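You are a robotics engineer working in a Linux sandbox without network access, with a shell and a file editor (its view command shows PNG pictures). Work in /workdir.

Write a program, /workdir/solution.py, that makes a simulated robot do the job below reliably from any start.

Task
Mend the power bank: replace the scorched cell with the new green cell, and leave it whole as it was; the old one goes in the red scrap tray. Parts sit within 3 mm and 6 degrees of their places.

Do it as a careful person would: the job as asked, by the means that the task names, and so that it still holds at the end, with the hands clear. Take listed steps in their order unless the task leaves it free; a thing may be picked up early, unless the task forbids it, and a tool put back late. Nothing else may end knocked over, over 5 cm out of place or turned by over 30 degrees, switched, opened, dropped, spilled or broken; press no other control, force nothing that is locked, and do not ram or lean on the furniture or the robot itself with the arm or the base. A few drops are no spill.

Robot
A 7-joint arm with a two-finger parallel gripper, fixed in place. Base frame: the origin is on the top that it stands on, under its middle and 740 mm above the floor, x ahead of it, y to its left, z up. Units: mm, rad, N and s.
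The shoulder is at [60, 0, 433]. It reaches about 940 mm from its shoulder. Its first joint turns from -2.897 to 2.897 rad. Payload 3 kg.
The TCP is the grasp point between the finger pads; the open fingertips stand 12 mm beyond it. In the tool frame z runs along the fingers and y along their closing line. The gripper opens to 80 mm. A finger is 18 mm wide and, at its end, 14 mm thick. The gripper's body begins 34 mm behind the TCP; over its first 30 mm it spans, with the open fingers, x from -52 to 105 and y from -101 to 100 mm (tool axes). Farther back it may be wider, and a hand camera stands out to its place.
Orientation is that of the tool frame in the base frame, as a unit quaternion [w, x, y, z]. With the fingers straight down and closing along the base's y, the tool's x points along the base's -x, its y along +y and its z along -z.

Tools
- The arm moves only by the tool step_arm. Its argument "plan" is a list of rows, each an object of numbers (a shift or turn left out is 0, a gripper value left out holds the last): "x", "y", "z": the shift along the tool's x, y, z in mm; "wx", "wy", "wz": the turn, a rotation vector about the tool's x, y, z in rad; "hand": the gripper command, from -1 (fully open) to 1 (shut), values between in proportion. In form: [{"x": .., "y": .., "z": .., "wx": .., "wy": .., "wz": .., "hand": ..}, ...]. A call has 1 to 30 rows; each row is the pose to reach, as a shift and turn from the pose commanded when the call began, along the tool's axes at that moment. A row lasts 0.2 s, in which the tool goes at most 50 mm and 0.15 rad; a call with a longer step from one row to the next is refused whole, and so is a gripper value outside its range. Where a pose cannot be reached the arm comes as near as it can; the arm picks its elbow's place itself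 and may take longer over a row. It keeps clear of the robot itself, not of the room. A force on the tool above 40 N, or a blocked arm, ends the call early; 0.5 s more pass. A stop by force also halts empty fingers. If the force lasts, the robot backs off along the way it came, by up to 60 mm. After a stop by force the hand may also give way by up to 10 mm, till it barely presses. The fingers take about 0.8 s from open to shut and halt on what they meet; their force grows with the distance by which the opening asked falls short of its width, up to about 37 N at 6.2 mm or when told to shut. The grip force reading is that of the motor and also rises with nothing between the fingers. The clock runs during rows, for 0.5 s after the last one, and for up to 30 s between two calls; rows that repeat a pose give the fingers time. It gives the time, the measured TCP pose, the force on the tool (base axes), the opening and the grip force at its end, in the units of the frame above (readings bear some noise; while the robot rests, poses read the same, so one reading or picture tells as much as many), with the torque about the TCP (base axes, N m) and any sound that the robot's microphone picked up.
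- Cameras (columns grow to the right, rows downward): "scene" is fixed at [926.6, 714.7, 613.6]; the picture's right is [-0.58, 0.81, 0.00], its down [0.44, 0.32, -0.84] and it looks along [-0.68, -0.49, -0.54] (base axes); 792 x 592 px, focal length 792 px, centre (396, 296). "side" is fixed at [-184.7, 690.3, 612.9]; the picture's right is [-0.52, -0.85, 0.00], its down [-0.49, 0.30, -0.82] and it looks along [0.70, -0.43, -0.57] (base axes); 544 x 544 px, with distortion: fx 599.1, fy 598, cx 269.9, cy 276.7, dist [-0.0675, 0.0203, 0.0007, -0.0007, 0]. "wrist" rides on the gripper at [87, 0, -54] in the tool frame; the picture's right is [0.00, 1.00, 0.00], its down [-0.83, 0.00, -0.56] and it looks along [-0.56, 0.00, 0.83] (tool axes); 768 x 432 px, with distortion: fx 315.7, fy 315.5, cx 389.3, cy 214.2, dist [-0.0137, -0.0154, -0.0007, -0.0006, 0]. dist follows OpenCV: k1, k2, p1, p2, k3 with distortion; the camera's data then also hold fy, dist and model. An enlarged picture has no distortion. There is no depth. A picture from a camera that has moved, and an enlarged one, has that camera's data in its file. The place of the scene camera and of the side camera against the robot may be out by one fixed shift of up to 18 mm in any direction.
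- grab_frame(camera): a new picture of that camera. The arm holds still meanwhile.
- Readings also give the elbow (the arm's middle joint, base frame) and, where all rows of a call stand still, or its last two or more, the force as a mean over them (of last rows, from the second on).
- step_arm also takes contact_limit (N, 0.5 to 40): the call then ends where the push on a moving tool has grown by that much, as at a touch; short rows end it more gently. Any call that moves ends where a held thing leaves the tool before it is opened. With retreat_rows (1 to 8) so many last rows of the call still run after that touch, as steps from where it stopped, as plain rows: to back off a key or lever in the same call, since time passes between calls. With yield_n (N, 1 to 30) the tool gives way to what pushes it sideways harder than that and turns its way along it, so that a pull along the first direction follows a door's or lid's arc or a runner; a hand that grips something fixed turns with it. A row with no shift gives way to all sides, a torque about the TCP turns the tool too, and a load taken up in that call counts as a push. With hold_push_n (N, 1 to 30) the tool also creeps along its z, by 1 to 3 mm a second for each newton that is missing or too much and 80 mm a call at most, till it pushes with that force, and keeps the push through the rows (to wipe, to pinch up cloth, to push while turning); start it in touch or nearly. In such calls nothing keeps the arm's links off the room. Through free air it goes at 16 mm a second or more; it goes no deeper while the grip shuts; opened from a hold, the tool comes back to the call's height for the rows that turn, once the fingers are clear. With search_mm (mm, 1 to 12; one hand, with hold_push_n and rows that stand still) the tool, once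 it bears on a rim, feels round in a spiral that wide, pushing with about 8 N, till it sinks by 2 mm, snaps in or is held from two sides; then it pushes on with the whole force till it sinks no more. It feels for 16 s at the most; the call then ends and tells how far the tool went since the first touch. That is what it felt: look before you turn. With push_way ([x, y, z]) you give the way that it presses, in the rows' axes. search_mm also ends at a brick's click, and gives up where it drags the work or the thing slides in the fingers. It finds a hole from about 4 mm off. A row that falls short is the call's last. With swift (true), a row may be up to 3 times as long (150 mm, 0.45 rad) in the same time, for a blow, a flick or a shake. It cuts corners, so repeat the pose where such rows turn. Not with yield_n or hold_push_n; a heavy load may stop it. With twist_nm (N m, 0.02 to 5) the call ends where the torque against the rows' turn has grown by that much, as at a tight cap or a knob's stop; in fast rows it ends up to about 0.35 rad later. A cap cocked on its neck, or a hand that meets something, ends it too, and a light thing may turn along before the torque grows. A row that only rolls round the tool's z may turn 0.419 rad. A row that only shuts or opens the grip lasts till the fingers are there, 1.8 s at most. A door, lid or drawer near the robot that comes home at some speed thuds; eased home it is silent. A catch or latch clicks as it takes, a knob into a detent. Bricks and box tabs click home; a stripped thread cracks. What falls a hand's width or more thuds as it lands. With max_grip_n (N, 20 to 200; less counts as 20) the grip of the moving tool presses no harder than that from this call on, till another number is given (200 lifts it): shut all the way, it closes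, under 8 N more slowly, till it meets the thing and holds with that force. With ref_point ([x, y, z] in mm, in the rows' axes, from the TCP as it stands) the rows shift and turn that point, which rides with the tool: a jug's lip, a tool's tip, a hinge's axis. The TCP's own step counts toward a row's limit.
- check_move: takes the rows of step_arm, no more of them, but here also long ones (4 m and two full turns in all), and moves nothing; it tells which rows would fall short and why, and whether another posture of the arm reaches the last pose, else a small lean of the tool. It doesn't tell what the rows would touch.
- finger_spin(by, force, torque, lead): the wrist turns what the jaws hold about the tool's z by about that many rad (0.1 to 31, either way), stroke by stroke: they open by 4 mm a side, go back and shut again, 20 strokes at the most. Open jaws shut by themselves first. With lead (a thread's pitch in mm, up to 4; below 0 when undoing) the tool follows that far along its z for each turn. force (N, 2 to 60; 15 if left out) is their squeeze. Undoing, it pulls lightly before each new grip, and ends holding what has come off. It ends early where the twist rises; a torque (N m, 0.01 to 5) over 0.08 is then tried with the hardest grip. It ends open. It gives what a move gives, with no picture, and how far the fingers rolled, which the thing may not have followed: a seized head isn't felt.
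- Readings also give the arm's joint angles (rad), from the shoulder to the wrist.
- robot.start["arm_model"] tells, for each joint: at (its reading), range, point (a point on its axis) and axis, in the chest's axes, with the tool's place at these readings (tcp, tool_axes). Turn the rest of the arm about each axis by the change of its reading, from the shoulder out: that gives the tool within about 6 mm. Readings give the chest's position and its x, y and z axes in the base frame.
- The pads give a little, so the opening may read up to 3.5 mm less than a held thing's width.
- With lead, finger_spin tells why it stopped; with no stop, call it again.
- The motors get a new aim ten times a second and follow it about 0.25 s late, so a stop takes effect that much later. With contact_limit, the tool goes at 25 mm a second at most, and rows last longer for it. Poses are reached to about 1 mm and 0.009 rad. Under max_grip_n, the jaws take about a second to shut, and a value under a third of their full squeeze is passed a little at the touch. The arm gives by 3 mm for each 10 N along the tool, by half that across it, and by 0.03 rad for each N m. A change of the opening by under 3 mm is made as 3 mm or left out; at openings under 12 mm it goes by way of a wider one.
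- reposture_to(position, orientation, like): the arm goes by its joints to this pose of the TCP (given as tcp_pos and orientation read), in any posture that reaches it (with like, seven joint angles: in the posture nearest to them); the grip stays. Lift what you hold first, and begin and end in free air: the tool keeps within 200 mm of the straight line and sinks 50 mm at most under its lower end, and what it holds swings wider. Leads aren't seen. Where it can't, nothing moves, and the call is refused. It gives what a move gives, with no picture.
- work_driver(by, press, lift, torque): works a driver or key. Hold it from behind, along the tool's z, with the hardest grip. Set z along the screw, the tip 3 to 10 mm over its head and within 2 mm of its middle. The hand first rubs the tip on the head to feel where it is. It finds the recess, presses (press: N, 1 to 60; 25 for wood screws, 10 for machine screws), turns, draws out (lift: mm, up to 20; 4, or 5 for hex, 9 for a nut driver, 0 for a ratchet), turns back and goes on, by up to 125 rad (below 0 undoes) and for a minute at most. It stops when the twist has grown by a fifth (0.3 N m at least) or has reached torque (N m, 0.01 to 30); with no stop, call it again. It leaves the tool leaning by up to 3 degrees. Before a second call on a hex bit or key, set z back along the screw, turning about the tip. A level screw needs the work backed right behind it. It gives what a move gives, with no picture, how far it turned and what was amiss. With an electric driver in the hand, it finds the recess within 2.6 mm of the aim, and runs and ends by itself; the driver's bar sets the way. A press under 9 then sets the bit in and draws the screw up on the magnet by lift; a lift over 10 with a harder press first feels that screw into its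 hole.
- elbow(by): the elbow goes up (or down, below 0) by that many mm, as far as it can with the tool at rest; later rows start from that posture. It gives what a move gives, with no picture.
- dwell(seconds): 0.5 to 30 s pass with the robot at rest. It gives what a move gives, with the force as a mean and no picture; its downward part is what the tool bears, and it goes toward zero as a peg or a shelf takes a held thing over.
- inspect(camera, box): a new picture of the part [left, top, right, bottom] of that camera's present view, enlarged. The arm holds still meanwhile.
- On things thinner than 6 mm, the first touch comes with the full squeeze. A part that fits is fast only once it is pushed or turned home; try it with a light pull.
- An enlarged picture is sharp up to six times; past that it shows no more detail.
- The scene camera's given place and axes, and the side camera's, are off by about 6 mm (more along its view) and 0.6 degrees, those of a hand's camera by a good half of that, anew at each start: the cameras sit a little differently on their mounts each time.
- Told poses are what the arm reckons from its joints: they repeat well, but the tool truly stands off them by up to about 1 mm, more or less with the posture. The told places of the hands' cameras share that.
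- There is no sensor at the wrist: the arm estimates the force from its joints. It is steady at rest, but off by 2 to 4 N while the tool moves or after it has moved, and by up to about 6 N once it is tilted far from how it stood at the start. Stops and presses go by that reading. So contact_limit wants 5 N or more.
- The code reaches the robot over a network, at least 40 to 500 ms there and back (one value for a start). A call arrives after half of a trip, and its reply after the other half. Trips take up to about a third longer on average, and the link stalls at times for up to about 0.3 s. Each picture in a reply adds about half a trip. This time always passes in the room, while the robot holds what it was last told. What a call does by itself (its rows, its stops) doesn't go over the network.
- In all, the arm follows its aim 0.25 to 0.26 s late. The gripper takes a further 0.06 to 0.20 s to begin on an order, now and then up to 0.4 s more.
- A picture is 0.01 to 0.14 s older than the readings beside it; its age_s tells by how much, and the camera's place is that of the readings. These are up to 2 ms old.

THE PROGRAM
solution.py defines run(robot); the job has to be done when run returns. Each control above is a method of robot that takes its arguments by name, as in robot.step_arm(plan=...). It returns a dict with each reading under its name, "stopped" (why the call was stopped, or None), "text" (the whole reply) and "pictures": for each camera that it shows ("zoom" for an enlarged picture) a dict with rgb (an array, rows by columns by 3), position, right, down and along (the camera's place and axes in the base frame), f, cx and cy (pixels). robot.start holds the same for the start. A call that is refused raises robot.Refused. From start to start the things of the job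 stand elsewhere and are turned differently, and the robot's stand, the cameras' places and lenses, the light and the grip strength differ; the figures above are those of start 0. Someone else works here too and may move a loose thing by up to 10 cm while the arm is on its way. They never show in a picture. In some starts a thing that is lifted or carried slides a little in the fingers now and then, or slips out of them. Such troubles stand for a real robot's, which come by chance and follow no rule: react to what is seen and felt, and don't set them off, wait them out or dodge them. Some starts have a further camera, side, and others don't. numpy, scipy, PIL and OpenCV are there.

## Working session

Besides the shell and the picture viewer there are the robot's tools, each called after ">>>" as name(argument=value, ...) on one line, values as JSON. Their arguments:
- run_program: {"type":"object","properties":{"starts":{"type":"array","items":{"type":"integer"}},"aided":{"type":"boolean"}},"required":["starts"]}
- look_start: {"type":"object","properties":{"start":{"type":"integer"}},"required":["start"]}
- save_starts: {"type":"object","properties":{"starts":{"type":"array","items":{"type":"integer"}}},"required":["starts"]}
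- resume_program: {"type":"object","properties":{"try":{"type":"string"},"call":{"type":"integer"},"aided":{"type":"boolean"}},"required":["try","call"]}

Start 0 reads:
time_s: 0.0
tcp_pos: [246.1, 498.0, 317.7]
orientation: [0.0, 0.0, 1.0, 0.0]
contact_force: [0.0, 0.0, 0.0]
torque: [0.0, 0.0, 0.0]
grip_width: 80.0
grasp_force: 0.1
joint angles: [1.185, 0.103, 0.03, 2.257, -0.003, 0.782, 1.216]
elbow: [101.2, 107.0, 739.0]
chest position: [-0.1, -0.0, 433.1]
chest axes: [[1.0, 0.0, 0.0], [0.0, 1.0, 0.0], [0.0, 0.0, 1.0]]
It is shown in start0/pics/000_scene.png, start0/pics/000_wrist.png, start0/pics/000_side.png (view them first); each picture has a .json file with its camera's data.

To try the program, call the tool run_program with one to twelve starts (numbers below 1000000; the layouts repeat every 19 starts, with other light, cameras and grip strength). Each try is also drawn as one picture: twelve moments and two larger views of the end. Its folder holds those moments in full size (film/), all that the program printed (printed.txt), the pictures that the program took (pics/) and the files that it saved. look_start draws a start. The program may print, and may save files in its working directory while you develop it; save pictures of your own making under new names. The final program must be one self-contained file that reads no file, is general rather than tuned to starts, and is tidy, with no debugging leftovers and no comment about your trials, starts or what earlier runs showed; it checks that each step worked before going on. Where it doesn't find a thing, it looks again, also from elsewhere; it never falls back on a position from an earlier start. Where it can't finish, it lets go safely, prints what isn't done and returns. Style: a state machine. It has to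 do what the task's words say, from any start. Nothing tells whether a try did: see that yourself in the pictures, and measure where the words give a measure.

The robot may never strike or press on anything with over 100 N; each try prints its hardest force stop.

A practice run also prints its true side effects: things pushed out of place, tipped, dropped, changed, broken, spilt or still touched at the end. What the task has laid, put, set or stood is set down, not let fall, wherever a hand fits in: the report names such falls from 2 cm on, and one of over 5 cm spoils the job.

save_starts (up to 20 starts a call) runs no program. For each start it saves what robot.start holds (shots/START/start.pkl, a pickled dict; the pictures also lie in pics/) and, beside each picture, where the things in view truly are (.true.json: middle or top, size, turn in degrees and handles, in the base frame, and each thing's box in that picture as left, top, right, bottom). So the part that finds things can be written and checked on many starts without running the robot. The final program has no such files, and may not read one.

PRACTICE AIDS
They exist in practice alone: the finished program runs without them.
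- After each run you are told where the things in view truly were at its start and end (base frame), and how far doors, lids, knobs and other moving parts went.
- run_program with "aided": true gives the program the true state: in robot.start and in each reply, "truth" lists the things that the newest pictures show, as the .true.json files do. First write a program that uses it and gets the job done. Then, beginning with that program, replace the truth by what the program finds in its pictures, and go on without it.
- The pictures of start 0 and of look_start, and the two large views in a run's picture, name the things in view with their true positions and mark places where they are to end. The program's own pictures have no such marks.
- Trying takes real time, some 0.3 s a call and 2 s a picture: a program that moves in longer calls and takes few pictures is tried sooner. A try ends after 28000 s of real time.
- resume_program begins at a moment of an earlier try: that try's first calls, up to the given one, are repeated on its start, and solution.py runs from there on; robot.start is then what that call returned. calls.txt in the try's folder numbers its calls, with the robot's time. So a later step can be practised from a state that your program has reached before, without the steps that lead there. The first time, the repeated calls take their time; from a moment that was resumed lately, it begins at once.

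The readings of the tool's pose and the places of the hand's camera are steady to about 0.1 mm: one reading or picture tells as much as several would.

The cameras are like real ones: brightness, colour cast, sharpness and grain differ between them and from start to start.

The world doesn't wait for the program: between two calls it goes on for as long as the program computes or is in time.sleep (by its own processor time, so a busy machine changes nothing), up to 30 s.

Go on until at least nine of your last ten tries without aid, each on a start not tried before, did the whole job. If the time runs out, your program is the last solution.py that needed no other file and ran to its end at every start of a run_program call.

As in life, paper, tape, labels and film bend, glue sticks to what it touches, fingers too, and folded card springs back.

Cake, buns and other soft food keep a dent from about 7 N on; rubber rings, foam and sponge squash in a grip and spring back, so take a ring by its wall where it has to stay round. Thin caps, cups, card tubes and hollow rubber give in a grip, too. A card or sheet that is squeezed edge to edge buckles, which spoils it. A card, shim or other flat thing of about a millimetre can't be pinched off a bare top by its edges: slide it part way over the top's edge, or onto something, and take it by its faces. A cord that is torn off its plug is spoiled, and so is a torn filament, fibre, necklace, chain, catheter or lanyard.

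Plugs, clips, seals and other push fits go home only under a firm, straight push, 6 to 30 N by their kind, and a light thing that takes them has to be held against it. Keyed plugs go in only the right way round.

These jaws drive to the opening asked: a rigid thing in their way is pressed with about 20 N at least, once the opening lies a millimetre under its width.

```bash
cd /workdir && ls -laR . | head -50 && cat start0/pics/*.json
```

```text
.:
total 16
drwxr-xr-x  4 agent agent 4096 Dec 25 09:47 .
drwxr-xr-x 22 root  root  4096 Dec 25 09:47 ..
drwxr-xr-x  2 agent agent 4096 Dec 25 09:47 pics
drwxr-xr-x  3 agent agent 4096 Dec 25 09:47 start0

./pics:
total 8
drwxr-xr-x 2 agent agent 4096 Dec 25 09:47 .
drwxr-xr-x 4 agent agent 4096 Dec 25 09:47 ..

./start0:
total 12
drwxr-xr-x 3 agent agent 4096 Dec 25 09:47 .
drwxr-xr-x 4 agent agent 4096 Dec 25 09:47 ..
drwxr-xr-x 2 agent agent 4096 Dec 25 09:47 pics

./start0/pics:
total 1456
drwxr-xr-x 2 agent agent   4096 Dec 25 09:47 .
drwxr-xr-x 3 agent agent   4096 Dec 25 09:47 ..
-rw-r--r-- 1 agent agent    195 Jan  1  1970 000_scene.json
-rw-r--r-- 1 agent agent 718134 Jan  1  1970 000_scene.png
-rw-r--r-- 1 agent agent    275 Jan  1  1970 000_side.json
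-rw-r--r-- 1 agent agent 393109 Jan  1  1970 000_side.png
-rw-r--r-- 1 agent agent    274 Jan  1  1970 000_wrist.json
-rw-r--r-- 1 agent agent 354979 Jan  1  1970 000_wrist.png
{"position": [926.6, 714.7, 613.6], "right": [-0.5828, 0.8126, 0.0], "down": [0.4408, 0.3161, -0.8401], "along": [-0.6827, -0.4896, -0.5424], "f": 792.1, "cx": 396.0, "cy": 296.0, "age_s": 0.113}{"position": [-184.7, 690.3, 612.9], "right": [-0.5239, -0.8518, 0.0], "down": [-0.4863, 0.2991, -0.821], "along": [0.6994, -0.4301, -0.5709], "f": 599.1, "cx": 269.9, "cy": 276.7, "fy": 598.0, "dist": [-0.0675, 0.0203, 0.0007, -0.0007, 0], "model": "radial", "age_s": 0.116}{"position": [160.0, 498.6, 370.4], "right": [0.0023, 1.0, -0.0008], "down": [0.8269, -0.0014, 0.5623], "along": [0.5623, -0.002, -0.8269], "f": 315.7, "cx": 389.3, "cy": 214.2, "fy": 315.5, "dist": [-0.0137, -0.0154, -0.0007, -0.0006, 0], "model": "radial", "age_s": 0.025}
```

View /workdir/start0/pics/000_scene.png

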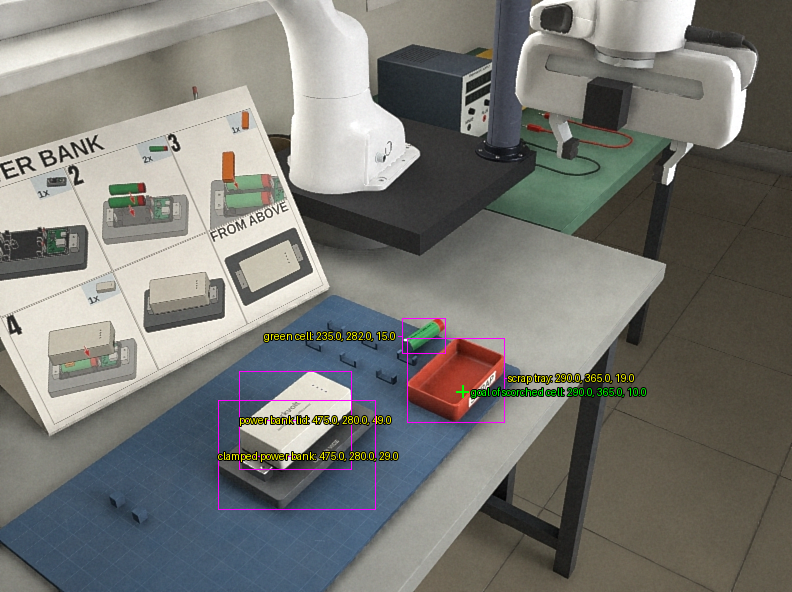

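View /workdir/start0/pics/000_wrist.png

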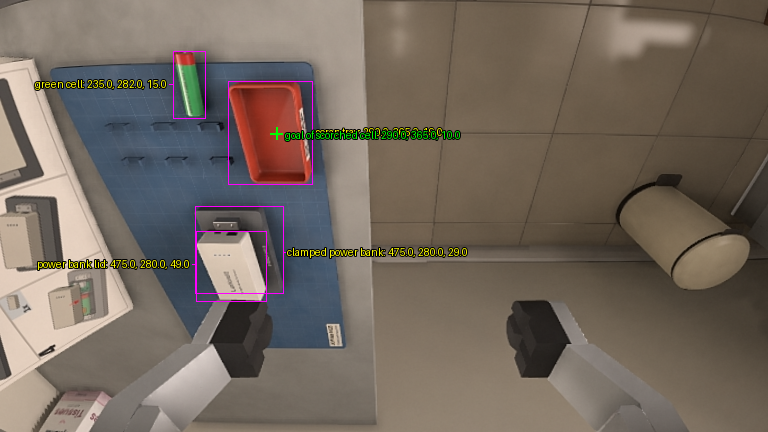

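View /workdir/start0/pics/000_side.png

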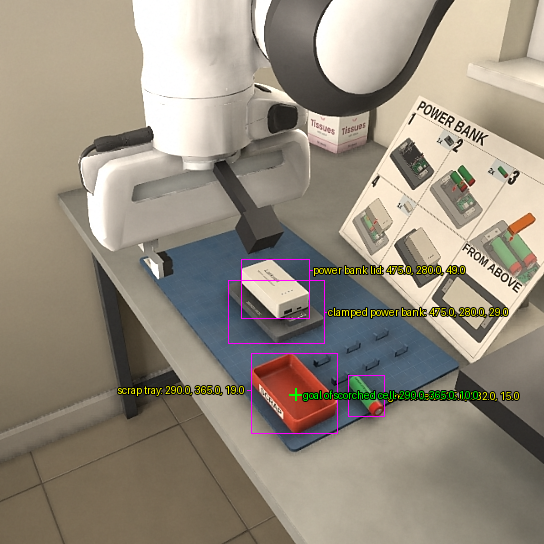

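>>> save_starts(starts=[0,1,2,3,4,5,6,7,8,9,10,11,12,13,14,15,16,17,18])

```text
shots/0: start.pkl, pics/000_scene.true.json, pics/000_wrist.true.json, pics/000_side.true.json
shots/1: start.pkl, pics/000_scene.true.json, pics/000_wrist.true.json, pics/000_side.true.json
shots/2: start.pkl, pics/000_scene.true.json, pics/000_wrist.true.json, pics/000_side.true.json
shots/3: start.pkl, pics/000_scene.true.json, pics/000_wrist.true.json, pics/000_side.true.json
shots/4: start.pkl, pics/000_scene.true.json, pics/000_wrist.true.json, pics/000_side.true.json
shots/5: start.pkl, pics/000_scene.true.json, pics/000_wrist.true.json, pics/000_side.true.json
shots/6: start.pkl, pics/000_scene.true.json, pics/000_wrist.true.json, pics/000_side.true.json
shots/7: start.pkl, pics/000_scene.true.json, pics/000_wrist.true.json, pics/000_side.true.json
shots/8: start.pkl, pics/000_scene.true.json, pics/000_wrist.true.json, pics/000_side.true.json
shots/9: start.pkl, pics/000_scene.true.json, pics/000_wrist.true.json, pics/000_side.true.json
shots/10: start.pkl, pics/000_scene.true.json, pics/000_wrist.true.json, pics/000_side.true.json
shots/11: start.pkl, pics/000_scene.true.json, pics/000_wrist.true.json, pics/000_side.true.json
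shots/12: start.pkl, pics/000_scene.true.json, pics/000_wrist.true.json, pics/000_side.true.json
shots/13: start.pkl, pics/000_scene.true.json, pics/000_wrist.true.json, pics/000_side.true.json
shots/14: start.pkl, pics/000_scene.true.json, pics/000_wrist.true.json, pics/000_side.true.json
shots/15: start.pkl, pics/000_scene.true.json, pics/000_wrist.true.json, pics/000_side.true.json
shots/16: start.pkl, pics/000_scene.true.json, pics/000_wrist.true.json, pics/000_side.true.json
shots/17: start.pkl, pics/000_scene.true.json, pics/000_wrist.true.json, pics/000_side.true.json
shots/18: start.pkl, pics/000_scene.true.json, pics/000_wrist.true.json, pics/000_side.true.json
```

```bash
cd /workdir && ls -R shots | head -40; nproc; free -g; python3 -c "import cv2,scipy,numpy;print(cv2.__version__,scipy.__version__,numpy.__version__)"; python3 --version; pip list 2>/dev/null | head -50
```

```text
shots:
0
1
10
11
12
13
14
15
16
17
18
2
3
4
5
6
7
8
9

shots/0:
pics
start.pkl

shots/0/pics:
000_scene.json
000_scene.png
000_scene.true.json
000_side.json
000_side.png
000_side.true.json
000_wrist.json
000_wrist.png
000_wrist.true.json

shots/1:
pics
start.pkl

2
               total        used        free      shared  buff/cache   available
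Mem:               3           0           3           0           0           3
Swap:              0           0           0
4.12.0 1.16.1 2.3.5
Python 3.13.15
```

```bash
cd /workdir && cat shots/0/pics/000_scene.true.json; echo; python3 -c "
import pickle
s=pickle.load(open('shots/0/start.pkl','rb'))
for k,v in s.items():
    if k=='pictures':
        for c,p in v.items(): print(c,{a:(b.shape if a=='rgb' else b) for a,b in p.items()})
    else: print(k,repr(v))
"
python3 - <<'E'
import json,pickle
for i in range(19):
    s=pickle.load(open(f'shots/{i}/start.pkl','rb'))
    print(i,s['tcp_pos'],s['orientation'],list(s['pictures']), s['pictures']['scene']['position'], s['pictures']['scene']['rgb'].shape, s['pictures']['wrist']['rgb'].shape,s['pictures']['wrist']['f'])
    t=json.load(open(f'shots/{i}/pics/000_scene.true.json'))
    for x in (t if isinstance(t,list) else t.get('things',[])):
        print('   ',{k:v for k,v in x.items() if k!='box'})
E
```

```text
{"time_s": 0.0, "things": [{"name": "green cell", "centre": [235.0, 282.0, 15.0], "size": [65.0, 18.0, 18.0], "yaw": 173.0, "tilt": 0, "foot_top_z": [6.0, 24.0], "box": [402, 318, 445, 353]}, {"name": "power bank lid", "centre": [475.0, 280.0, 49.0], "size": [114.0, 59.0, 28.0], "yaw": -180.0, "tilt": 0, "foot_top_z": [35.0, 63.0], "box": [239, 371, 351, 469]}, {"name": "red scrap tray", "top": [290.0, 365.0, 10.0], "size": [109.0, 64.0], "yaw": -180.0}, {"name": "scrap tray", "centre": [290.0, 365.0, 19.0], "size": [115.0, 70.0, 26.0], "yaw": -180.0, "tilt": 0, "foot_top_z": [6.0, 32.0], "box": [407, 338, 504, 422]}, {"name": "clamped power bank", "centre": [475.0, 280.0, 29.0], "size": [160.0, 90.0, 46.0], "yaw": -180.0, "tilt": 0, "foot_top_z": [6.0, 52.0], "box": [218, 400, 375, 509]}]}
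stopped None
text 'time_s: 0.0\ntcp_pos: [246.1, 498.0, 317.7]\norientation: [0.0, 0.0, 1.0, 0.0]\ncontact_force: [0.0, 0.0, 0.0]\ntorque: [0.0, 0.0, 0.0]\ngrip_width: 80.0\ngrasp_force: 0.1\njoint angles: [1.185, 0.103, 0.03, 2.257, -0.003, 0.782, 1.216]\nelbow: [101.2, 107.0, 739.0]\nchest position: [-0.1, -0.0, 433.1]\nchest axes: [[1.0, 0.0, 0.0], [0.0, 1.0, 0.0], [0.0, 0.0, 1.0]]'
time_s 0.0
tcp_pos [246.1, 498.0, 317.7]
orientation [0.0, 0.0, 1.0, 0.0]
contact_force [0.0, 0.0, 0.0]
torque [0.0, 0.0, 0.0]
grip_width 80.0
grasp_force 0.1
joint angles [1.185, 0.103, 0.03, 2.257, -0.003, 0.782, 1.216]
elbow [101.2, 107.0, 739.0]
chest position [-0.1, -0.0, 433.1]
chest axes [[1.0, 0.0, 0.0], [0.0, 1.0, 0.0], [0.0, 0.0, 1.0]]
scene {'position': array([926.6, 714.7, 613.6]), 'right': array([-0.5828,  0.8126,  0.    ]), 'down': array([ 0.4408,  0.3161, -0.8401]), 'along': array([-0.6827, -0.4896, -0.5424]), 'f': 792.1, 'cx': 396.0, 'cy': 296.0, 'age_s': 0.113, 'rgb': (592, 792, 3)}
wrist {'position': array([160. , 498.6, 370.4]), 'right': array([ 2.3e-03,  1.0e+00, -8.0e-04]), 'down': array([ 0.8269, -0.0014,  0.5623]), 'along': array([ 0.5623, -0.002 , -0.8269]), 'f': 315.7, 'cx': 389.3, 'cy': 214.2, 'fy': 315.5, 'dist': array([-0.0137, -0.0154, -0.0007, -0.0006,  0.    ]), 'model': 'radial', 'age_s': 0.025, 'rgb': (432, 768, 3)}
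side {'position': array([-184.7,  690.3,  612.9]), 'right': array([-0.5239, -0.8518,  0.    ]), 'down': array([-0.4863,  0.2991, -0.821 ]), 'along': array([ 0.6994, -0.4301, -0.5709]), 'f': 599.1, 'cx': 269.9, 'cy': 276.7, 'fy': 598.0, 'dist': array([-0.0675,  0.0203,  0.0007, -0.0007,  0.    ]), 'model': 'radial', 'age_s': 0.116, 'rgb': (544, 544, 3)}
arm_model {'at': [1.18438, 0.10228, 0.02897, 2.25706, -0.00419, 0.78278, 1.21667], 'range': [[-2.86234, 2.86234], [-1.72788, 1.72788], [-2.86234, 2.86234], [0.10472, 3.03687], [-2.86234, 2.86234], [-0.57596, 3.12414], [-3.64774, 2.07694]], 'point': [[60.0, 0.0, 0.0], [60.0, 0.0, 0.0], [72.1, 29.9, 314.4], [100.9, 106.7, 306.0], [215.5, 415.4, 91.8], [215.5, 415.4, 91.8], [246.0, 497.9, -15.2]], 'axis': [[0.0, 0.0, 1.0], [-0.9263, 0.3769, 0.0], [0.0384, 0.0945, 0.9948], [-0.9367, 0.35, 0.003], [0.2448, 0.6612, -0.7092], [-0.9378, 0.3472, 0.0], [-0.0001, -0.0003, -1.0]], 'slides': [False, False, False, False, False, False, False], 'tcp': [246.0, 497.9, -115.2], 'tool_axes': [[-1.0, 0.0005, 0.0001], [0.0005, 1.0, -0.0003], [-0.0001, -0.0003, -1.0]]}
0 [246.1, 498.0, 317.7] [0.0, 0.0, 1.0, 0.0] ['scene', 'wrist', 'side'] [926.6 714.7 613.6] (592, 792, 3) (432, 768, 3) 315.7
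    {'name': 'green cell', 'centre': [235.0, 282.0, 15.0], 'size': [65.0, 18.0, 18.0], 'yaw': 173.0, 'tilt': 0, 'foot_top_z': [6.0, 24.0]}
    {'name': 'power bank lid', 'centre': [475.0, 280.0, 49.0], 'size': [114.0, 59.0, 28.0], 'yaw': -180.0, 'tilt': 0, 'foot_top_z': [35.0, 63.0]}
    {'name': 'red scrap tray', 'top': [290.0, 365.0, 10.0], 'size': [109.0, 64.0], 'yaw': -180.0}
    {'name': 'scrap tray', 'centre': [290.0, 365.0, 19.0], 'size': [115.0, 70.0, 26.0], 'yaw': -180.0, 'tilt': 0, 'foot_top_z': [6.0, 32.0]}
    {'name': 'clamped power bank', 'centre': [475.0, 280.0, 29.0], 'size': [160.0, 90.0, 46.0], 'yaw': -180.0, 'tilt': 0, 'foot_top_z': [6.0, 52.0]}
1 [484.9, -11.9, 289.1] [-0.001, -0.001, 1.0, 0.0] ['scene', 'wrist', 'side'] [295.9 547.5 607.9] (592, 792, 3) (432, 768, 3) 315.7
    {'name': 'green cell', 'centre': [293.0, -49.0, 15.0], 'size': [65.0, 18.0, 18.0], 'yaw': -162.0, 'tilt': 0, 'foot_top_z': [6.0, 24.0]}
    {'name': 'power bank lid', 'centre': [499.0, -173.0, 49.0], 'size': [114.0, 59.0, 28.0], 'yaw': 135.0, 'tilt': 0, 'foot_top_z': [35.0, 63.0]}
    {'name': 'red scrap tray', 'top': [428.0, 18.0, 10.0], 'size': [109.0, 64.0], 'yaw': 135.0}
    {'name': 'scrap tray', 'centre': [428.0, 18.0, 19.0], 'size': [115.0, 70.0, 26.0], 'yaw': 135.0, 'tilt': 0, 'foot_top_z': [6.0, 32.0]}
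    {'name': 'clamped power bank', 'centre': [499.0, -173.0, 29.0], 'size': [160.0, 90.0, 46.0], 'yaw': 135.0, 'tilt': 0, 'foot_top_z': [6.0, 52.0]}
    {'name': 'blue job board', 'centre': [488.0, -184.0, 9.0], 'size': [520.0, 300.0, 18.0], 'yaw': 135.0, 'tilt': 0, 'foot_top_z': [0.0, 18.0]}
2 [507.6, 175.7, 314.7] [0.0, 0.0, 1.0, 0.0] ['scene', 'wrist', 'side'] [-51.5 602.  806.6] (592, 792, 3) (432, 768, 3) 315.7
    {'name': 'green cell', 'centre': [214.0, 267.0, 15.0], 'size': [65.0, 18.0, 18.0], 'yaw': -85.0, 'tilt': 0, 'foot_top_z': [6.0, 24.0]}
    {'name': 'power bank lid', 'centre': [425.0, 280.0, 49.0], 'size': [114.0, 59.0, 28.0], 'yaw': -180.0, 'tilt': 0, 'foot_top_z': [35.0, 63.0]}
    {'name': 'red scrap tray', 'top': [240.0, 365.0, 10.0], 'size': [109.0, 64.0], 'yaw': -180.0}
    {'name': 'power bank leaflet', 'centre': [401.0, -27.0, 133.0], 'size': [420.0, 193.0, 265.0], 'yaw': 172.0, 'tilt': 0, 'foot_top_z': [0.0, 265.0]}
    {'name': 'clamped power bank', 'centre': [425.0, 280.0, 29.0], 'size': [160.0, 90.0, 46.0], 'yaw': -180.0, 'tilt': 0, 'foot_top_z': [6.0, 52.0]}
    {'name': 'blue job board', 'centre': [425.0, 265.0, 9.0], 'size': [520.0, 300.0, 18.0], 'yaw': -180.0, 'tilt': 0, 'foot_top_z': [0.0, 18.0]}
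    {'name': 'scrap tray', 'centre': [240.0, 365.0, 19.0], 'size': [115.0, 70.0, 26.0], 'yaw': -180.0, 'tilt': 0, 'foot_top_z': [6.0, 32.0]}
3 [473.3, -105.7, 304.1] [0.0, 0.0, 1.0, 0.0] ['scene', 'wrist', 'side'] [-73.6 481.7 704.9] (592, 792, 3) (432, 768, 3) 315.7
    {'name': 'green cell', 'centre': [580.0, 143.0, 15.0], 'size': [65.0, 18.0, 18.0], 'yaw': 89.0, 'tilt': 0, 'foot_top_z': [6.0, 24.0]}
    {'name': 'power bank lid', 'centre': [475.0, 180.0, 49.0], 'size': [114.0, 59.0, 28.0], 'yaw': -180.0, 'tilt': 0, 'foot_top_z': [35.0, 63.0]}
    {'name': 'red scrap tray', 'top': [290.0, 265.0, 10.0], 'size': [109.0, 64.0], 'yaw': -180.0}
    {'name': 'power bank leaflet', 'centre': [499.0, -126.0, 133.0], 'size': [420.0, 193.0, 265.0], 'yaw': 174.0, 'tilt': 0, 'foot_top_z': [0.0, 265.0]}
    {'name': 'clamped power bank', 'centre': [475.0, 180.0, 29.0], 'size': [160.0, 90.0, 46.0], 'yaw': -180.0, 'tilt': 0, 'foot_top_z': [6.0, 52.0]}
    {'name': 'blue job board', 'centre': [475.0, 165.0, 9.0], 'size': [520.0, 300.0, 18.0], 'yaw': -180.0, 'tilt': 0, 'foot_top_z': [0.0, 18.0]}
4 [469.8, 123.3, 344.6] [0.0, 0.0, 1.0, 0.001] ['scene', 'wrist', 'side'] [ 990.9 -296.7  807.9] (592, 792, 3) (432, 768, 3) 315.7
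    {'name': 'green cell', 'centre': [303.0, -61.0, 15.0], 'size': [65.0, 18.0, 18.0], 'yaw': 24.0, 'tilt': 0, 'foot_top_z': [6.0, 24.0]}
    {'name': 'power bank lid', 'centre': [499.0, -173.0, 49.0], 'size': [114.0, 59.0, 28.0], 'yaw': 135.0, 'tilt': 0, 'foot_top_z': [35.0, 63.0]}
    {'name': 'red scrap tray', 'top': [428.0, 18.0, 10.0], 'size': [109.0, 64.0], 'yaw': 135.0}
    {'name': 'scrap tray', 'centre': [428.0, 18.0, 19.0], 'size': [115.0, 70.0, 26.0], 'yaw': 135.0, 'tilt': 0, 'foot_top_z': [6.0, 32.0]}
    {'name': 'clamped power bank', 'centre': [499.0, -173.0, 29.0], 'size': [160.0, 90.0, 46.0], 'yaw': 135.0, 'tilt': 0, 'foot_top_z': [6.0, 52.0]}
5 [445.5, 338.7, 314.6] [0.0, 0.001, 1.0, 0.0] ['scene', 'wrist', 'side'] [-59.2 733.6 699.8] (592, 792, 3) (432, 768, 3) 315.7
    {'name': 'green cell', 'centre': [241.0, 280.0, 15.0], 'size': [65.0, 18.0, 18.0], 'yaw': 134.0, 'tilt': 0, 'foot_top_z': [6.0, 24.0]}
    {'name': 'power bank lid', 'centre': [475.0, 280.0, 49.0], 'size': [114.0, 59.0, 28.0], 'yaw': -180.0, 'tilt': 0, 'foot_top_z': [35.0, 63.0]}
    {'name': 'red scrap tray', 'top': [290.0, 365.0, 10.0], 'size': [109.0, 64.0], 'yaw': -180.0}
    {'name': 'clamped power bank', 'centre': [475.0, 280.0, 29.0], 'size': [160.0, 90.0, 46.0], 'yaw': -180.0, 'tilt': 0, 'foot_top_z': [6.0, 52.0]}
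    {'name': 'blue job board', 'centre': [475.0, 265.0, 9.0], 'size': [520.0, 300.0, 18.0], 'yaw': -180.0, 'tilt': 0, 'foot_top_z': [0.0, 18.0]}
    {'name': 'scrap tray', 'centre': [290.0, 365.0, 19.0], 'size': [115.0, 70.0, 26.0], 'yaw': -180.0, 'tilt': 0, 'foot_top_z': [6.0, 32.0]}
6 [395.5, 305.7, 255.3] [0.0, 0.0, 1.0, 0.0] ['scene', 'wrist', 'side'] [ 967.   772.9 1123. ] (592, 792, 3) (432, 768, 3) 315.7
    {'name': 'green cell', 'centre': [278.0, 209.0, 15.0], 'size': [65.0, 18.0, 18.0], 'yaw': 162.0, 'tilt': 0, 'foot_top_z': [6.0, 24.0]}
    {'name': 'power bank lid', 'centre': [475.0, 280.0, 49.0], 'size': [114.0, 59.0, 28.0], 'yaw': -180.0, 'tilt': 0, 'foot_top_z': [35.0, 63.0]}
    {'name': 'red scrap tray', 'top': [290.0, 365.0, 10.0], 'size': [109.0, 64.0], 'yaw': -180.0}
    {'name': 'clamped power bank', 'centre': [475.0, 280.0, 29.0], 'size': [160.0, 90.0, 46.0], 'yaw': -180.0, 'tilt': 0, 'foot_top_z': [6.0, 52.0]}
    {'name': 'blue job board', 'centre': [475.0, 265.0, 9.0], 'size': [520.0, 300.0, 18.0], 'yaw': -180.0, 'tilt': 0, 'foot_top_z': [0.0, 18.0]}
    {'name': 'scrap tray', 'centre': [290.0, 365.0, 19.0], 'size': [115.0, 70.0, 26.0], 'yaw': -180.0, 'tilt': 0, 'foot_top_z': [6.0, 32.0]}
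    {'name': 'power bank leaflet', 'centre': [515.0, -20.0, 133.0], 'size': [420.0, 193.0, 265.0], 'yaw': -180.0, 'tilt': 0, 'foot_top_z': [0.0, 265.0]}
7 [497.2, 257.8, 250.9] [0.0, 0.0, 1.0, 0.0] ['scene', 'wrist', 'side'] [946.8 -65.5 773.8] (592, 792, 3) (432, 768, 3) 315.7
    {'name': 'green cell', 'centre': [253.0, -23.0, 15.0], 'size': [65.0, 18.0, 18.0], 'yaw': 83.0, 'tilt': 0, 'foot_top_z': [6.0, 24.0]}
    {'name': 'power bank lid', 'centre': [463.0, -138.0, 49.0], 'size': [114.0, 59.0, 28.0], 'yaw': 135.0, 'tilt': 0, 'foot_top_z': [35.0, 63.0]}
    {'name': 'red scrap tray', 'top': [392.0, 53.0, 10.0], 'size': [109.0, 64.0], 'yaw': 135.0}
    {'name': 'scrap tray', 'centre': [392.0, 53.0, 19.0], 'size': [115.0, 70.0, 26.0], 'yaw': 135.0, 'tilt': 0, 'foot_top_z': [6.0, 32.0]}
8 [426.1, 233.1, 344.1] [0.0, 0.001, 1.0, 0.0] ['scene', 'wrist', 'side'] [944.1 741.8 569.5] (592, 792, 3) (432, 768, 3) 315.7
    {'name': 'green cell', 'centre': [248.0, 211.0, 15.0], 'size': [65.0, 18.0, 18.0], 'yaw': 42.0, 'tilt': 0, 'foot_top_z': [6.0, 24.0]}
    {'name': 'power bank lid', 'centre': [475.0, 280.0, 49.0], 'size': [114.0, 59.0, 28.0], 'yaw': -180.0, 'tilt': 0, 'foot_top_z': [35.0, 63.0]}
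    {'name': 'red scrap tray', 'top': [290.0, 365.0, 10.0], 'size': [109.0, 64.0], 'yaw': -180.0}
    {'name': 'clamped power bank', 'centre': [475.0, 280.0, 29.0], 'size': [160.0, 90.0, 46.0], 'yaw': -180.0, 'tilt': 0, 'foot_top_z': [6.0, 52.0]}
    {'name': 'blue job board', 'centre': [475.0, 265.0, 9.0], 'size': [520.0, 300.0, 18.0], 'yaw': -180.0, 'tilt': 0, 'foot_top_z': [0.0, 18.0]}
    {'name': 'power bank leaflet', 'centre': [456.0, -24.0, 133.0], 'size': [420.0, 193.0, 265.0], 'yaw': -175.0, 'tilt': 0, 'foot_top_z': [0.0, 265.0]}
    {'name': 'scrap tray', 'centre': [290.0, 365.0, 19.0], 'size': [115.0, 70.0, 26.0], 'yaw': -180.0, 'tilt': 0, 'foot_top_z': [6.0, 32.0]}
9 [450.7, 331.8, 321.8] [0.0, 0.0, 1.0, 0.0] ['scene', 'wrist', 'side'] [-142.5  553.1  659.8] (592, 792, 3) (432, 768, 3) 315.7
    {'name': 'green cell', 'centre': [373.0, 320.0, 15.0], 'size': [65.0, 18.0, 18.0], 'yaw': -88.0, 'tilt': 0, 'foot_top_z': [6.0, 24.0]}
    {'name': 'power bank lid', 'centre': [475.0, 280.0, 49.0], 'size': [114.0, 59.0, 28.0], 'yaw': -180.0, 'tilt': 0, 'foot_top_z': [35.0, 63.0]}
    {'name': 'red scrap tray', 'top': [240.0, 288.0, 10.0], 'size': [109.0, 64.0], 'yaw': -87.0}
    {'name': 'clamped power bank', 'centre': [475.0, 280.0, 29.0], 'size': [160.0, 90.0, 46.0], 'yaw': -180.0, 'tilt': 0, 'foot_top_z': [6.0, 52.0]}
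    {'name': 'blue job board', 'centre': [475.0, 265.0, 9.0], 'size': [520.0, 300.0, 18.0], 'yaw': -180.0, 'tilt': 0, 'foot_top_z': [0.0, 18.0]}
    {'name': 'scrap tray', 'centre': [240.0, 288.0, 19.0], 'size': [115.0, 70.0, 26.0], 'yaw': -87.0, 'tilt': 0, 'foot_top_z': [6.0, 32.0]}
    {'name': 'power bank leaflet', 'centre': [446.0, -37.0, 133.0], 'size': [420.0, 193.0, 265.0], 'yaw': -172.0, 'tilt': 0, 'foot_top_z': [0.0, 265.0]}
10 [465.3, 138.6, 301.4] [0.0, 0.001, 1.0, 0.0] ['scene', 'wrist', 'side'] [-355.1  960.6  728.8] (592, 792, 3) (432, 768, 3) 315.7
    {'name': 'green cell', 'centre': [247.0, 254.0, 15.0], 'size': [65.0, 18.0, 18.0], 'yaw': 16.0, 'tilt': 0, 'foot_top_z': [6.0, 24.0]}
    {'name': 'power bank lid', 'centre': [475.0, 280.0, 49.0], 'size': [114.0, 59.0, 28.0], 'yaw': -180.0, 'tilt': 0, 'foot_top_z': [35.0, 63.0]}
    {'name': 'red scrap tray', 'top': [290.0, 365.0, 10.0], 'size': [109.0, 64.0], 'yaw': -180.0}
    {'name': 'power bank leaflet', 'centre': [539.0, -22.0, 133.0], 'size': [420.0, 193.0, 265.0], 'yaw': -175.0, 'tilt': 0, 'foot_top_z': [0.0, 265.0]}
    {'name': 'clamped power bank', 'centre': [475.0, 280.0, 29.0], 'size': [160.0, 90.0, 46.0], 'yaw': -180.0, 'tilt': 0, 'foot_top_z': [6.0, 52.0]}
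    {'name': 'blue job board', 'centre': [475.0, 265.0, 9.0], 'size': [520.0, 300.0, 18.0], 'yaw': -180.0, 'tilt': 0, 'foot_top_z': [0.0, 18.0]}
    {'name': 'scrap tray', 'centre': [290.0, 365.0, 19.0], 'size': [115.0, 70.0, 26.0], 'yaw': -180.0, 'tilt': 0, 'foot_top_z': [6.0, 32.0]}
11 [489.3, 70.0, 252.6] [0.001, 0.0, 1.0, 0.0] ['scene', 'wrist', 'side'] [-230.   504.8  638.6] (592, 792, 3) (432, 768, 3) 315.7
    {'name': 'green cell', 'centre': [242.0, 267.0, 15.0], 'size': [65.0, 18.0, 18.0], 'yaw': -51.0, 'tilt': 0, 'foot_top_z': [6.0, 24.0]}
    {'name': 'power bank lid', 'centre': [475.0, 280.0, 49.0], 'size': [114.0, 59.0, 28.0], 'yaw': -180.0, 'tilt': 0, 'foot_top_z': [35.0, 63.0]}
    {'name': 'red scrap tray', 'top': [290.0, 365.0, 10.0], 'size': [109.0, 64.0], 'yaw': -180.0}
    {'name': 'power bank leaflet', 'centre': [441.0, -34.0, 133.0], 'size': [420.0, 193.0, 265.0], 'yaw': 178.0, 'tilt': 0, 'foot_top_z': [0.0, 265.0]}
    {'name': 'clamped power bank', 'centre': [475.0, 280.0, 29.0], 'size': [160.0, 90.0, 46.0], 'yaw': -180.0, 'tilt': 0, 'foot_top_z': [6.0, 52.0]}
    {'name': 'blue job board', 'centre': [475.0, 265.0, 9.0], 'size': [520.0, 300.0, 18.0], 'yaw': -180.0, 'tilt': 0, 'foot_top_z': [0.0, 18.0]}
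    {'name': 'scrap tray', 'centre': [290.0, 365.0, 19.0], 'size': [115.0, 70.0, 26.0], 'yaw': -180.0, 'tilt': 0, 'foot_top_z': [6.0, 32.0]}
12 [203.0, 357.9, 274.9] [0.0, -0.001, 1.0, 0.001] ['scene', 'wrist', 'side'] [-296.7 1019.3  847.3] (592, 792, 3) (432, 768, 3) 315.7
    {'name': 'green cell', 'centre': [187.0, 266.0, 15.0], 'size': [65.0, 18.0, 18.0], 'yaw': -28.0, 'tilt': 0, 'foot_top_z': [6.0, 24.0]}
    {'name': 'power bank lid', 'centre': [425.0, 280.0, 49.0], 'size': [114.0, 59.0, 28.0], 'yaw': -180.0, 'tilt': 0, 'foot_top_z': [35.0, 63.0]}
    {'name': 'red scrap tray', 'top': [240.0, 365.0, 10.0], 'size': [109.0, 64.0], 'yaw': -180.0}
    {'name': 'scrap tray', 'centre': [240.0, 365.0, 19.0], 'size': [115.0, 70.0, 26.0], 'yaw': -180.0, 'tilt': 0, 'foot_top_z': [6.0, 32.0]}
    {'name': 'clamped power bank', 'centre': [425.0, 280.0, 29.0], 'size': [160.0, 90.0, 46.0], 'yaw': -180.0, 'tilt': 0, 'foot_top_z': [6.0, 52.0]}
    {'name': 'blue job board', 'centre': [425.0, 265.0, 9.0], 'size': [520.0, 300.0, 18.0], 'yaw': -180.0, 'tilt': 0, 'foot_top_z': [0.0, 18.0]}
13 [179.7, 416.5, 281.6] [0.0, 0.0, 1.0, 0.0] ['scene', 'wrist', 'side'] [-52.  876.8 592.7] (592, 792, 3) (432, 768, 3) 315.7
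    {'name': 'green cell', 'centre': [259.0, 257.0, 15.0], 'size': [65.0, 18.0, 18.0], 'yaw': -98.0, 'tilt': 0, 'foot_top_z': [6.0, 24.0]}
    {'name': 'power bank lid', 'centre': [475.0, 280.0, 49.0], 'size': [114.0, 59.0, 28.0], 'yaw': -180.0, 'tilt': 0, 'foot_top_z': [35.0, 63.0]}
    {'name': 'red scrap tray', 'top': [290.0, 365.0, 10.0], 'size': [109.0, 64.0], 'yaw': -180.0}
    {'name': 'scrap tray', 'centre': [290.0, 365.0, 19.0], 'size': [115.0, 70.0, 26.0], 'yaw': -180.0, 'tilt': 0, 'foot_top_z': [6.0, 32.0]}
    {'name': 'clamped power bank', 'centre': [475.0, 280.0, 29.0], 'size': [160.0, 90.0, 46.0], 'yaw': -180.0, 'tilt': 0, 'foot_top_z': [6.0, 52.0]}
    {'name': 'blue job board', 'centre': [475.0, 265.0, 9.0], 'size': [520.0, 300.0, 18.0], 'yaw': -180.0, 'tilt': 0, 'foot_top_z': [0.0, 18.0]}
14 [86.5, 448.7, 342.6] [0.0, 0.0, 1.0, -0.001] ['scene', 'wrist', 'side'] [696.4 907.1 691.5] (592, 792, 3) (432, 768, 3) 315.7
    {'name': 'green cell', 'centre': [244.0, 615.0, 15.0], 'size': [65.0, 18.0, 18.0], 'yaw': 120.0, 'tilt': 0, 'foot_top_z': [6.0, 24.0]}
    {'name': 'power bank lid', 'centre': [230.0, 375.0, 49.0], 'size': [114.0, 59.0, 28.0], 'yaw': 90.0, 'tilt': 0, 'foot_top_z': [35.0, 63.0]}
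    {'name': 'red scrap tray', 'top': [315.0, 560.0, 10.0], 'size': [109.0, 64.0], 'yaw': 90.0}
    {'name': 'power bank leaflet', 'centre': [-64.0, 483.0, 133.0], 'size': [420.0, 193.0, 265.0], 'yaw': 93.0, 'tilt': 0, 'foot_top_z': [0.0, 265.0]}
    {'name': 'clamped power bank', 'centre': [230.0, 375.0, 29.0], 'size': [160.0, 90.0, 46.0], 'yaw': 90.0, 'tilt': 0, 'foot_top_z': [6.0, 52.0]}
    {'name': 'blue job board', 'centre': [215.0, 375.0, 9.0], 'size': [520.0, 300.0, 18.0], 'yaw': 90.0, 'tilt': 0, 'foot_top_z': [0.0, 18.0]}
    {'name': 'scrap tray', 'centre': [315.0, 560.0, 19.0], 'size': [115.0, 70.0, 26.0], 'yaw': 90.0, 'tilt': 0, 'foot_top_z': [6.0, 32.0]}
15 [531.8, 57.7, 284.1] [0.0, 0.001, 1.0, 0.001] ['scene', 'wrist', 'side'] [917.8 382.4 745. ] (592, 792, 3) (432, 768, 3) 315.7
    {'name': 'green cell', 'centre': [250.0, 243.0, 17.0], 'size': [65.0, 18.0, 18.0], 'yaw': -25.0, 'tilt': 3, 'foot_top_z': [6.0, 27.0]}
    {'name': 'power bank lid', 'centre': [475.0, 280.0, 49.0], 'size': [114.0, 59.0, 28.0], 'yaw': -180.0, 'tilt': 0, 'foot_top_z': [35.0, 63.0]}
    {'name': 'red scrap tray', 'top': [290.0, 365.0, 10.0], 'size': [109.0, 64.0], 'yaw': -180.0}
    {'name': 'power bank leaflet', 'centre': [378.0, -24.0, 133.0], 'size': [420.0, 193.0, 265.0], 'yaw': 174.0, 'tilt': 0, 'foot_top_z': [0.0, 265.0]}
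    {'name': 'clamped power bank', 'centre': [475.0, 280.0, 29.0], 'size': [160.0, 90.0, 46.0], 'yaw': -180.0, 'tilt': 0, 'foot_top_z': [6.0, 52.0]}
    {'name': 'blue job board', 'centre': [475.0, 265.0, 9.0], 'size': [520.0, 300.0, 18.0], 'yaw': -180.0, 'tilt': 0, 'foot_top_z': [0.0, 18.0]}
16 [483.8, -35.4, 260.1] [0.0, 0.0, 1.0, 0.0] ['scene', 'wrist', 'side'] [225.1 513.8 682.5] (592, 792, 3) (432, 768, 3) 315.7
    {'name': 'green cell', 'centre': [262.0, -6.0, 15.0], 'size': [65.0, 18.0, 18.0], 'yaw': -122.0, 'tilt': 0, 'foot_top_z': [6.0, 24.0]}
    {'name': 'power bank lid', 'centre': [463.0, -138.0, 49.0], 'size': [114.0, 59.0, 28.0], 'yaw': 135.0, 'tilt': 0, 'foot_top_z': [35.0, 63.0]}
    {'name': 'red scrap tray', 'top': [392.0, 53.0, 10.0], 'size': [109.0, 64.0], 'yaw': 135.0}
    {'name': 'clamped power bank', 'centre': [463.0, -138.0, 29.0], 'size': [160.0, 90.0, 46.0], 'yaw': 135.0, 'tilt': 0, 'foot_top_z': [6.0, 52.0]}
    {'name': 'scrap tray', 'centre': [392.0, 53.0, 19.0], 'size': [115.0, 70.0, 26.0], 'yaw': 135.0, 'tilt': 0, 'foot_top_z': [6.0, 32.0]}
    {'name': 'blue job board', 'centre': [453.0, -148.0, 9.0], 'size': [520.0, 300.0, 18.0], 'yaw': 135.0, 'tilt': 0, 'foot_top_z': [0.0, 18.0]}
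    {'name': 'power bank leaflet', 'centre': [232.0, -331.0, 133.0], 'size': [420.0, 193.0, 265.0], 'yaw': 136.0, 'tilt': 0, 'foot_top_z': [0.0, 265.0]}
17 [162.0, 493.2, 291.5] [0.0, 0.001, 1.0, 0.0] ['scene', 'wrist', 'side'] [705.4 697.3 804. ] (592, 792, 3) (432, 768, 3) 315.7
    {'name': 'green cell', 'centre': [203.0, 274.0, 15.0], 'size': [65.0, 18.0, 18.0], 'yaw': -27.0, 'tilt': 0, 'foot_top_z': [6.0, 24.0]}
    {'name': 'power bank lid', 'centre': [425.0, 280.0, 49.0], 'size': [114.0, 59.0, 28.0], 'yaw': -180.0, 'tilt': 0, 'foot_top_z': [35.0, 63.0]}
    {'name': 'red scrap tray', 'top': [240.0, 365.0, 10.0], 'size': [109.0, 64.0], 'yaw': -180.0}
    {'name': 'scrap tray', 'centre': [240.0, 365.0, 19.0], 'size': [115.0, 70.0, 26.0], 'yaw': -180.0, 'tilt': 0, 'foot_top_z': [6.0, 32.0]}
    {'name': 'clamped power bank', 'centre': [425.0, 280.0, 29.0], 'size': [160.0, 90.0, 46.0], 'yaw': -180.0, 'tilt': 0, 'foot_top_z': [6.0, 52.0]}
18 [465.4, 136.5, 282.1] [0.0, -0.001, 1.0, 0.0] ['scene', 'wrist', 'side'] [-144.   683.7  662.2] (592, 792, 3) (432, 768, 3) 315.7
    {'name': 'green cell', 'centre': [479.0, 391.0, 15.0], 'size': [65.0, 18.0, 18.0], 'yaw': -71.0, 'tilt': 0, 'foot_top_z': [6.0, 24.0]}
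    {'name': 'power bank lid', 'centre': [475.0, 280.0, 49.0], 'size': [114.0, 59.0, 28.0], 'yaw': -180.0, 'tilt': 0, 'foot_top_z': [35.0, 63.0]}
    {'name': 'red scrap tray', 'top': [290.0, 365.0, 10.0], 'size': [109.0, 64.0], 'yaw': -180.0}
    {'name': 'power bank leaflet', 'centre': [407.0, -38.0, 133.0], 'size': [420.0, 193.0, 265.0], 'yaw': 178.0, 'tilt': 0, 'foot_top_z': [0.0, 265.0]}
    {'name': 'clamped power bank', 'centre': [475.0, 280.0, 29.0], 'size': [160.0, 90.0, 46.0], 'yaw': -180.0, 'tilt': 0, 'foot_top_z': [6.0, 52.0]}
    {'name': 'blue job board', 'centre': [475.0, 265.0, 9.0], 'size': [520.0, 300.0, 18.0], 'yaw': -180.0, 'tilt': 0, 'foot_top_z': [0.0, 18.0]}
    {'name': 'scrap tray', 'centre': [290.0, 365.0, 19.0], 'size': [115.0, 70.0, 26.0], 'yaw': -180.0, 'tilt': 0, 'foot_top_z': [6.0, 32.0]}
```

```bash
cd /workdir && mkdir -p tmp && python3 - <<'E'
import pickle,cv2,numpy as np
ims=[]
for i in range(19):
    s=pickle.load(open(f'shots/{i}/start.pkl','rb'))
    im=s['pictures']['scene']['rgb'][:,:,::-1].copy()
    cv2.putText(im,str(i),(10,40),0,1.2,(0,255,255),2)
    ims.append(im)
ims.append(np.zeros_like(ims[0]))
for k in range(0,20,4):
    a=np.vstack([np.hstack(ims[k:k+2]),np.hstack(ims[k+2:k+4])])
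    cv2.imwrite(f'tmp/m{k//4}.png',a)
E
```

```text
(no output)
```

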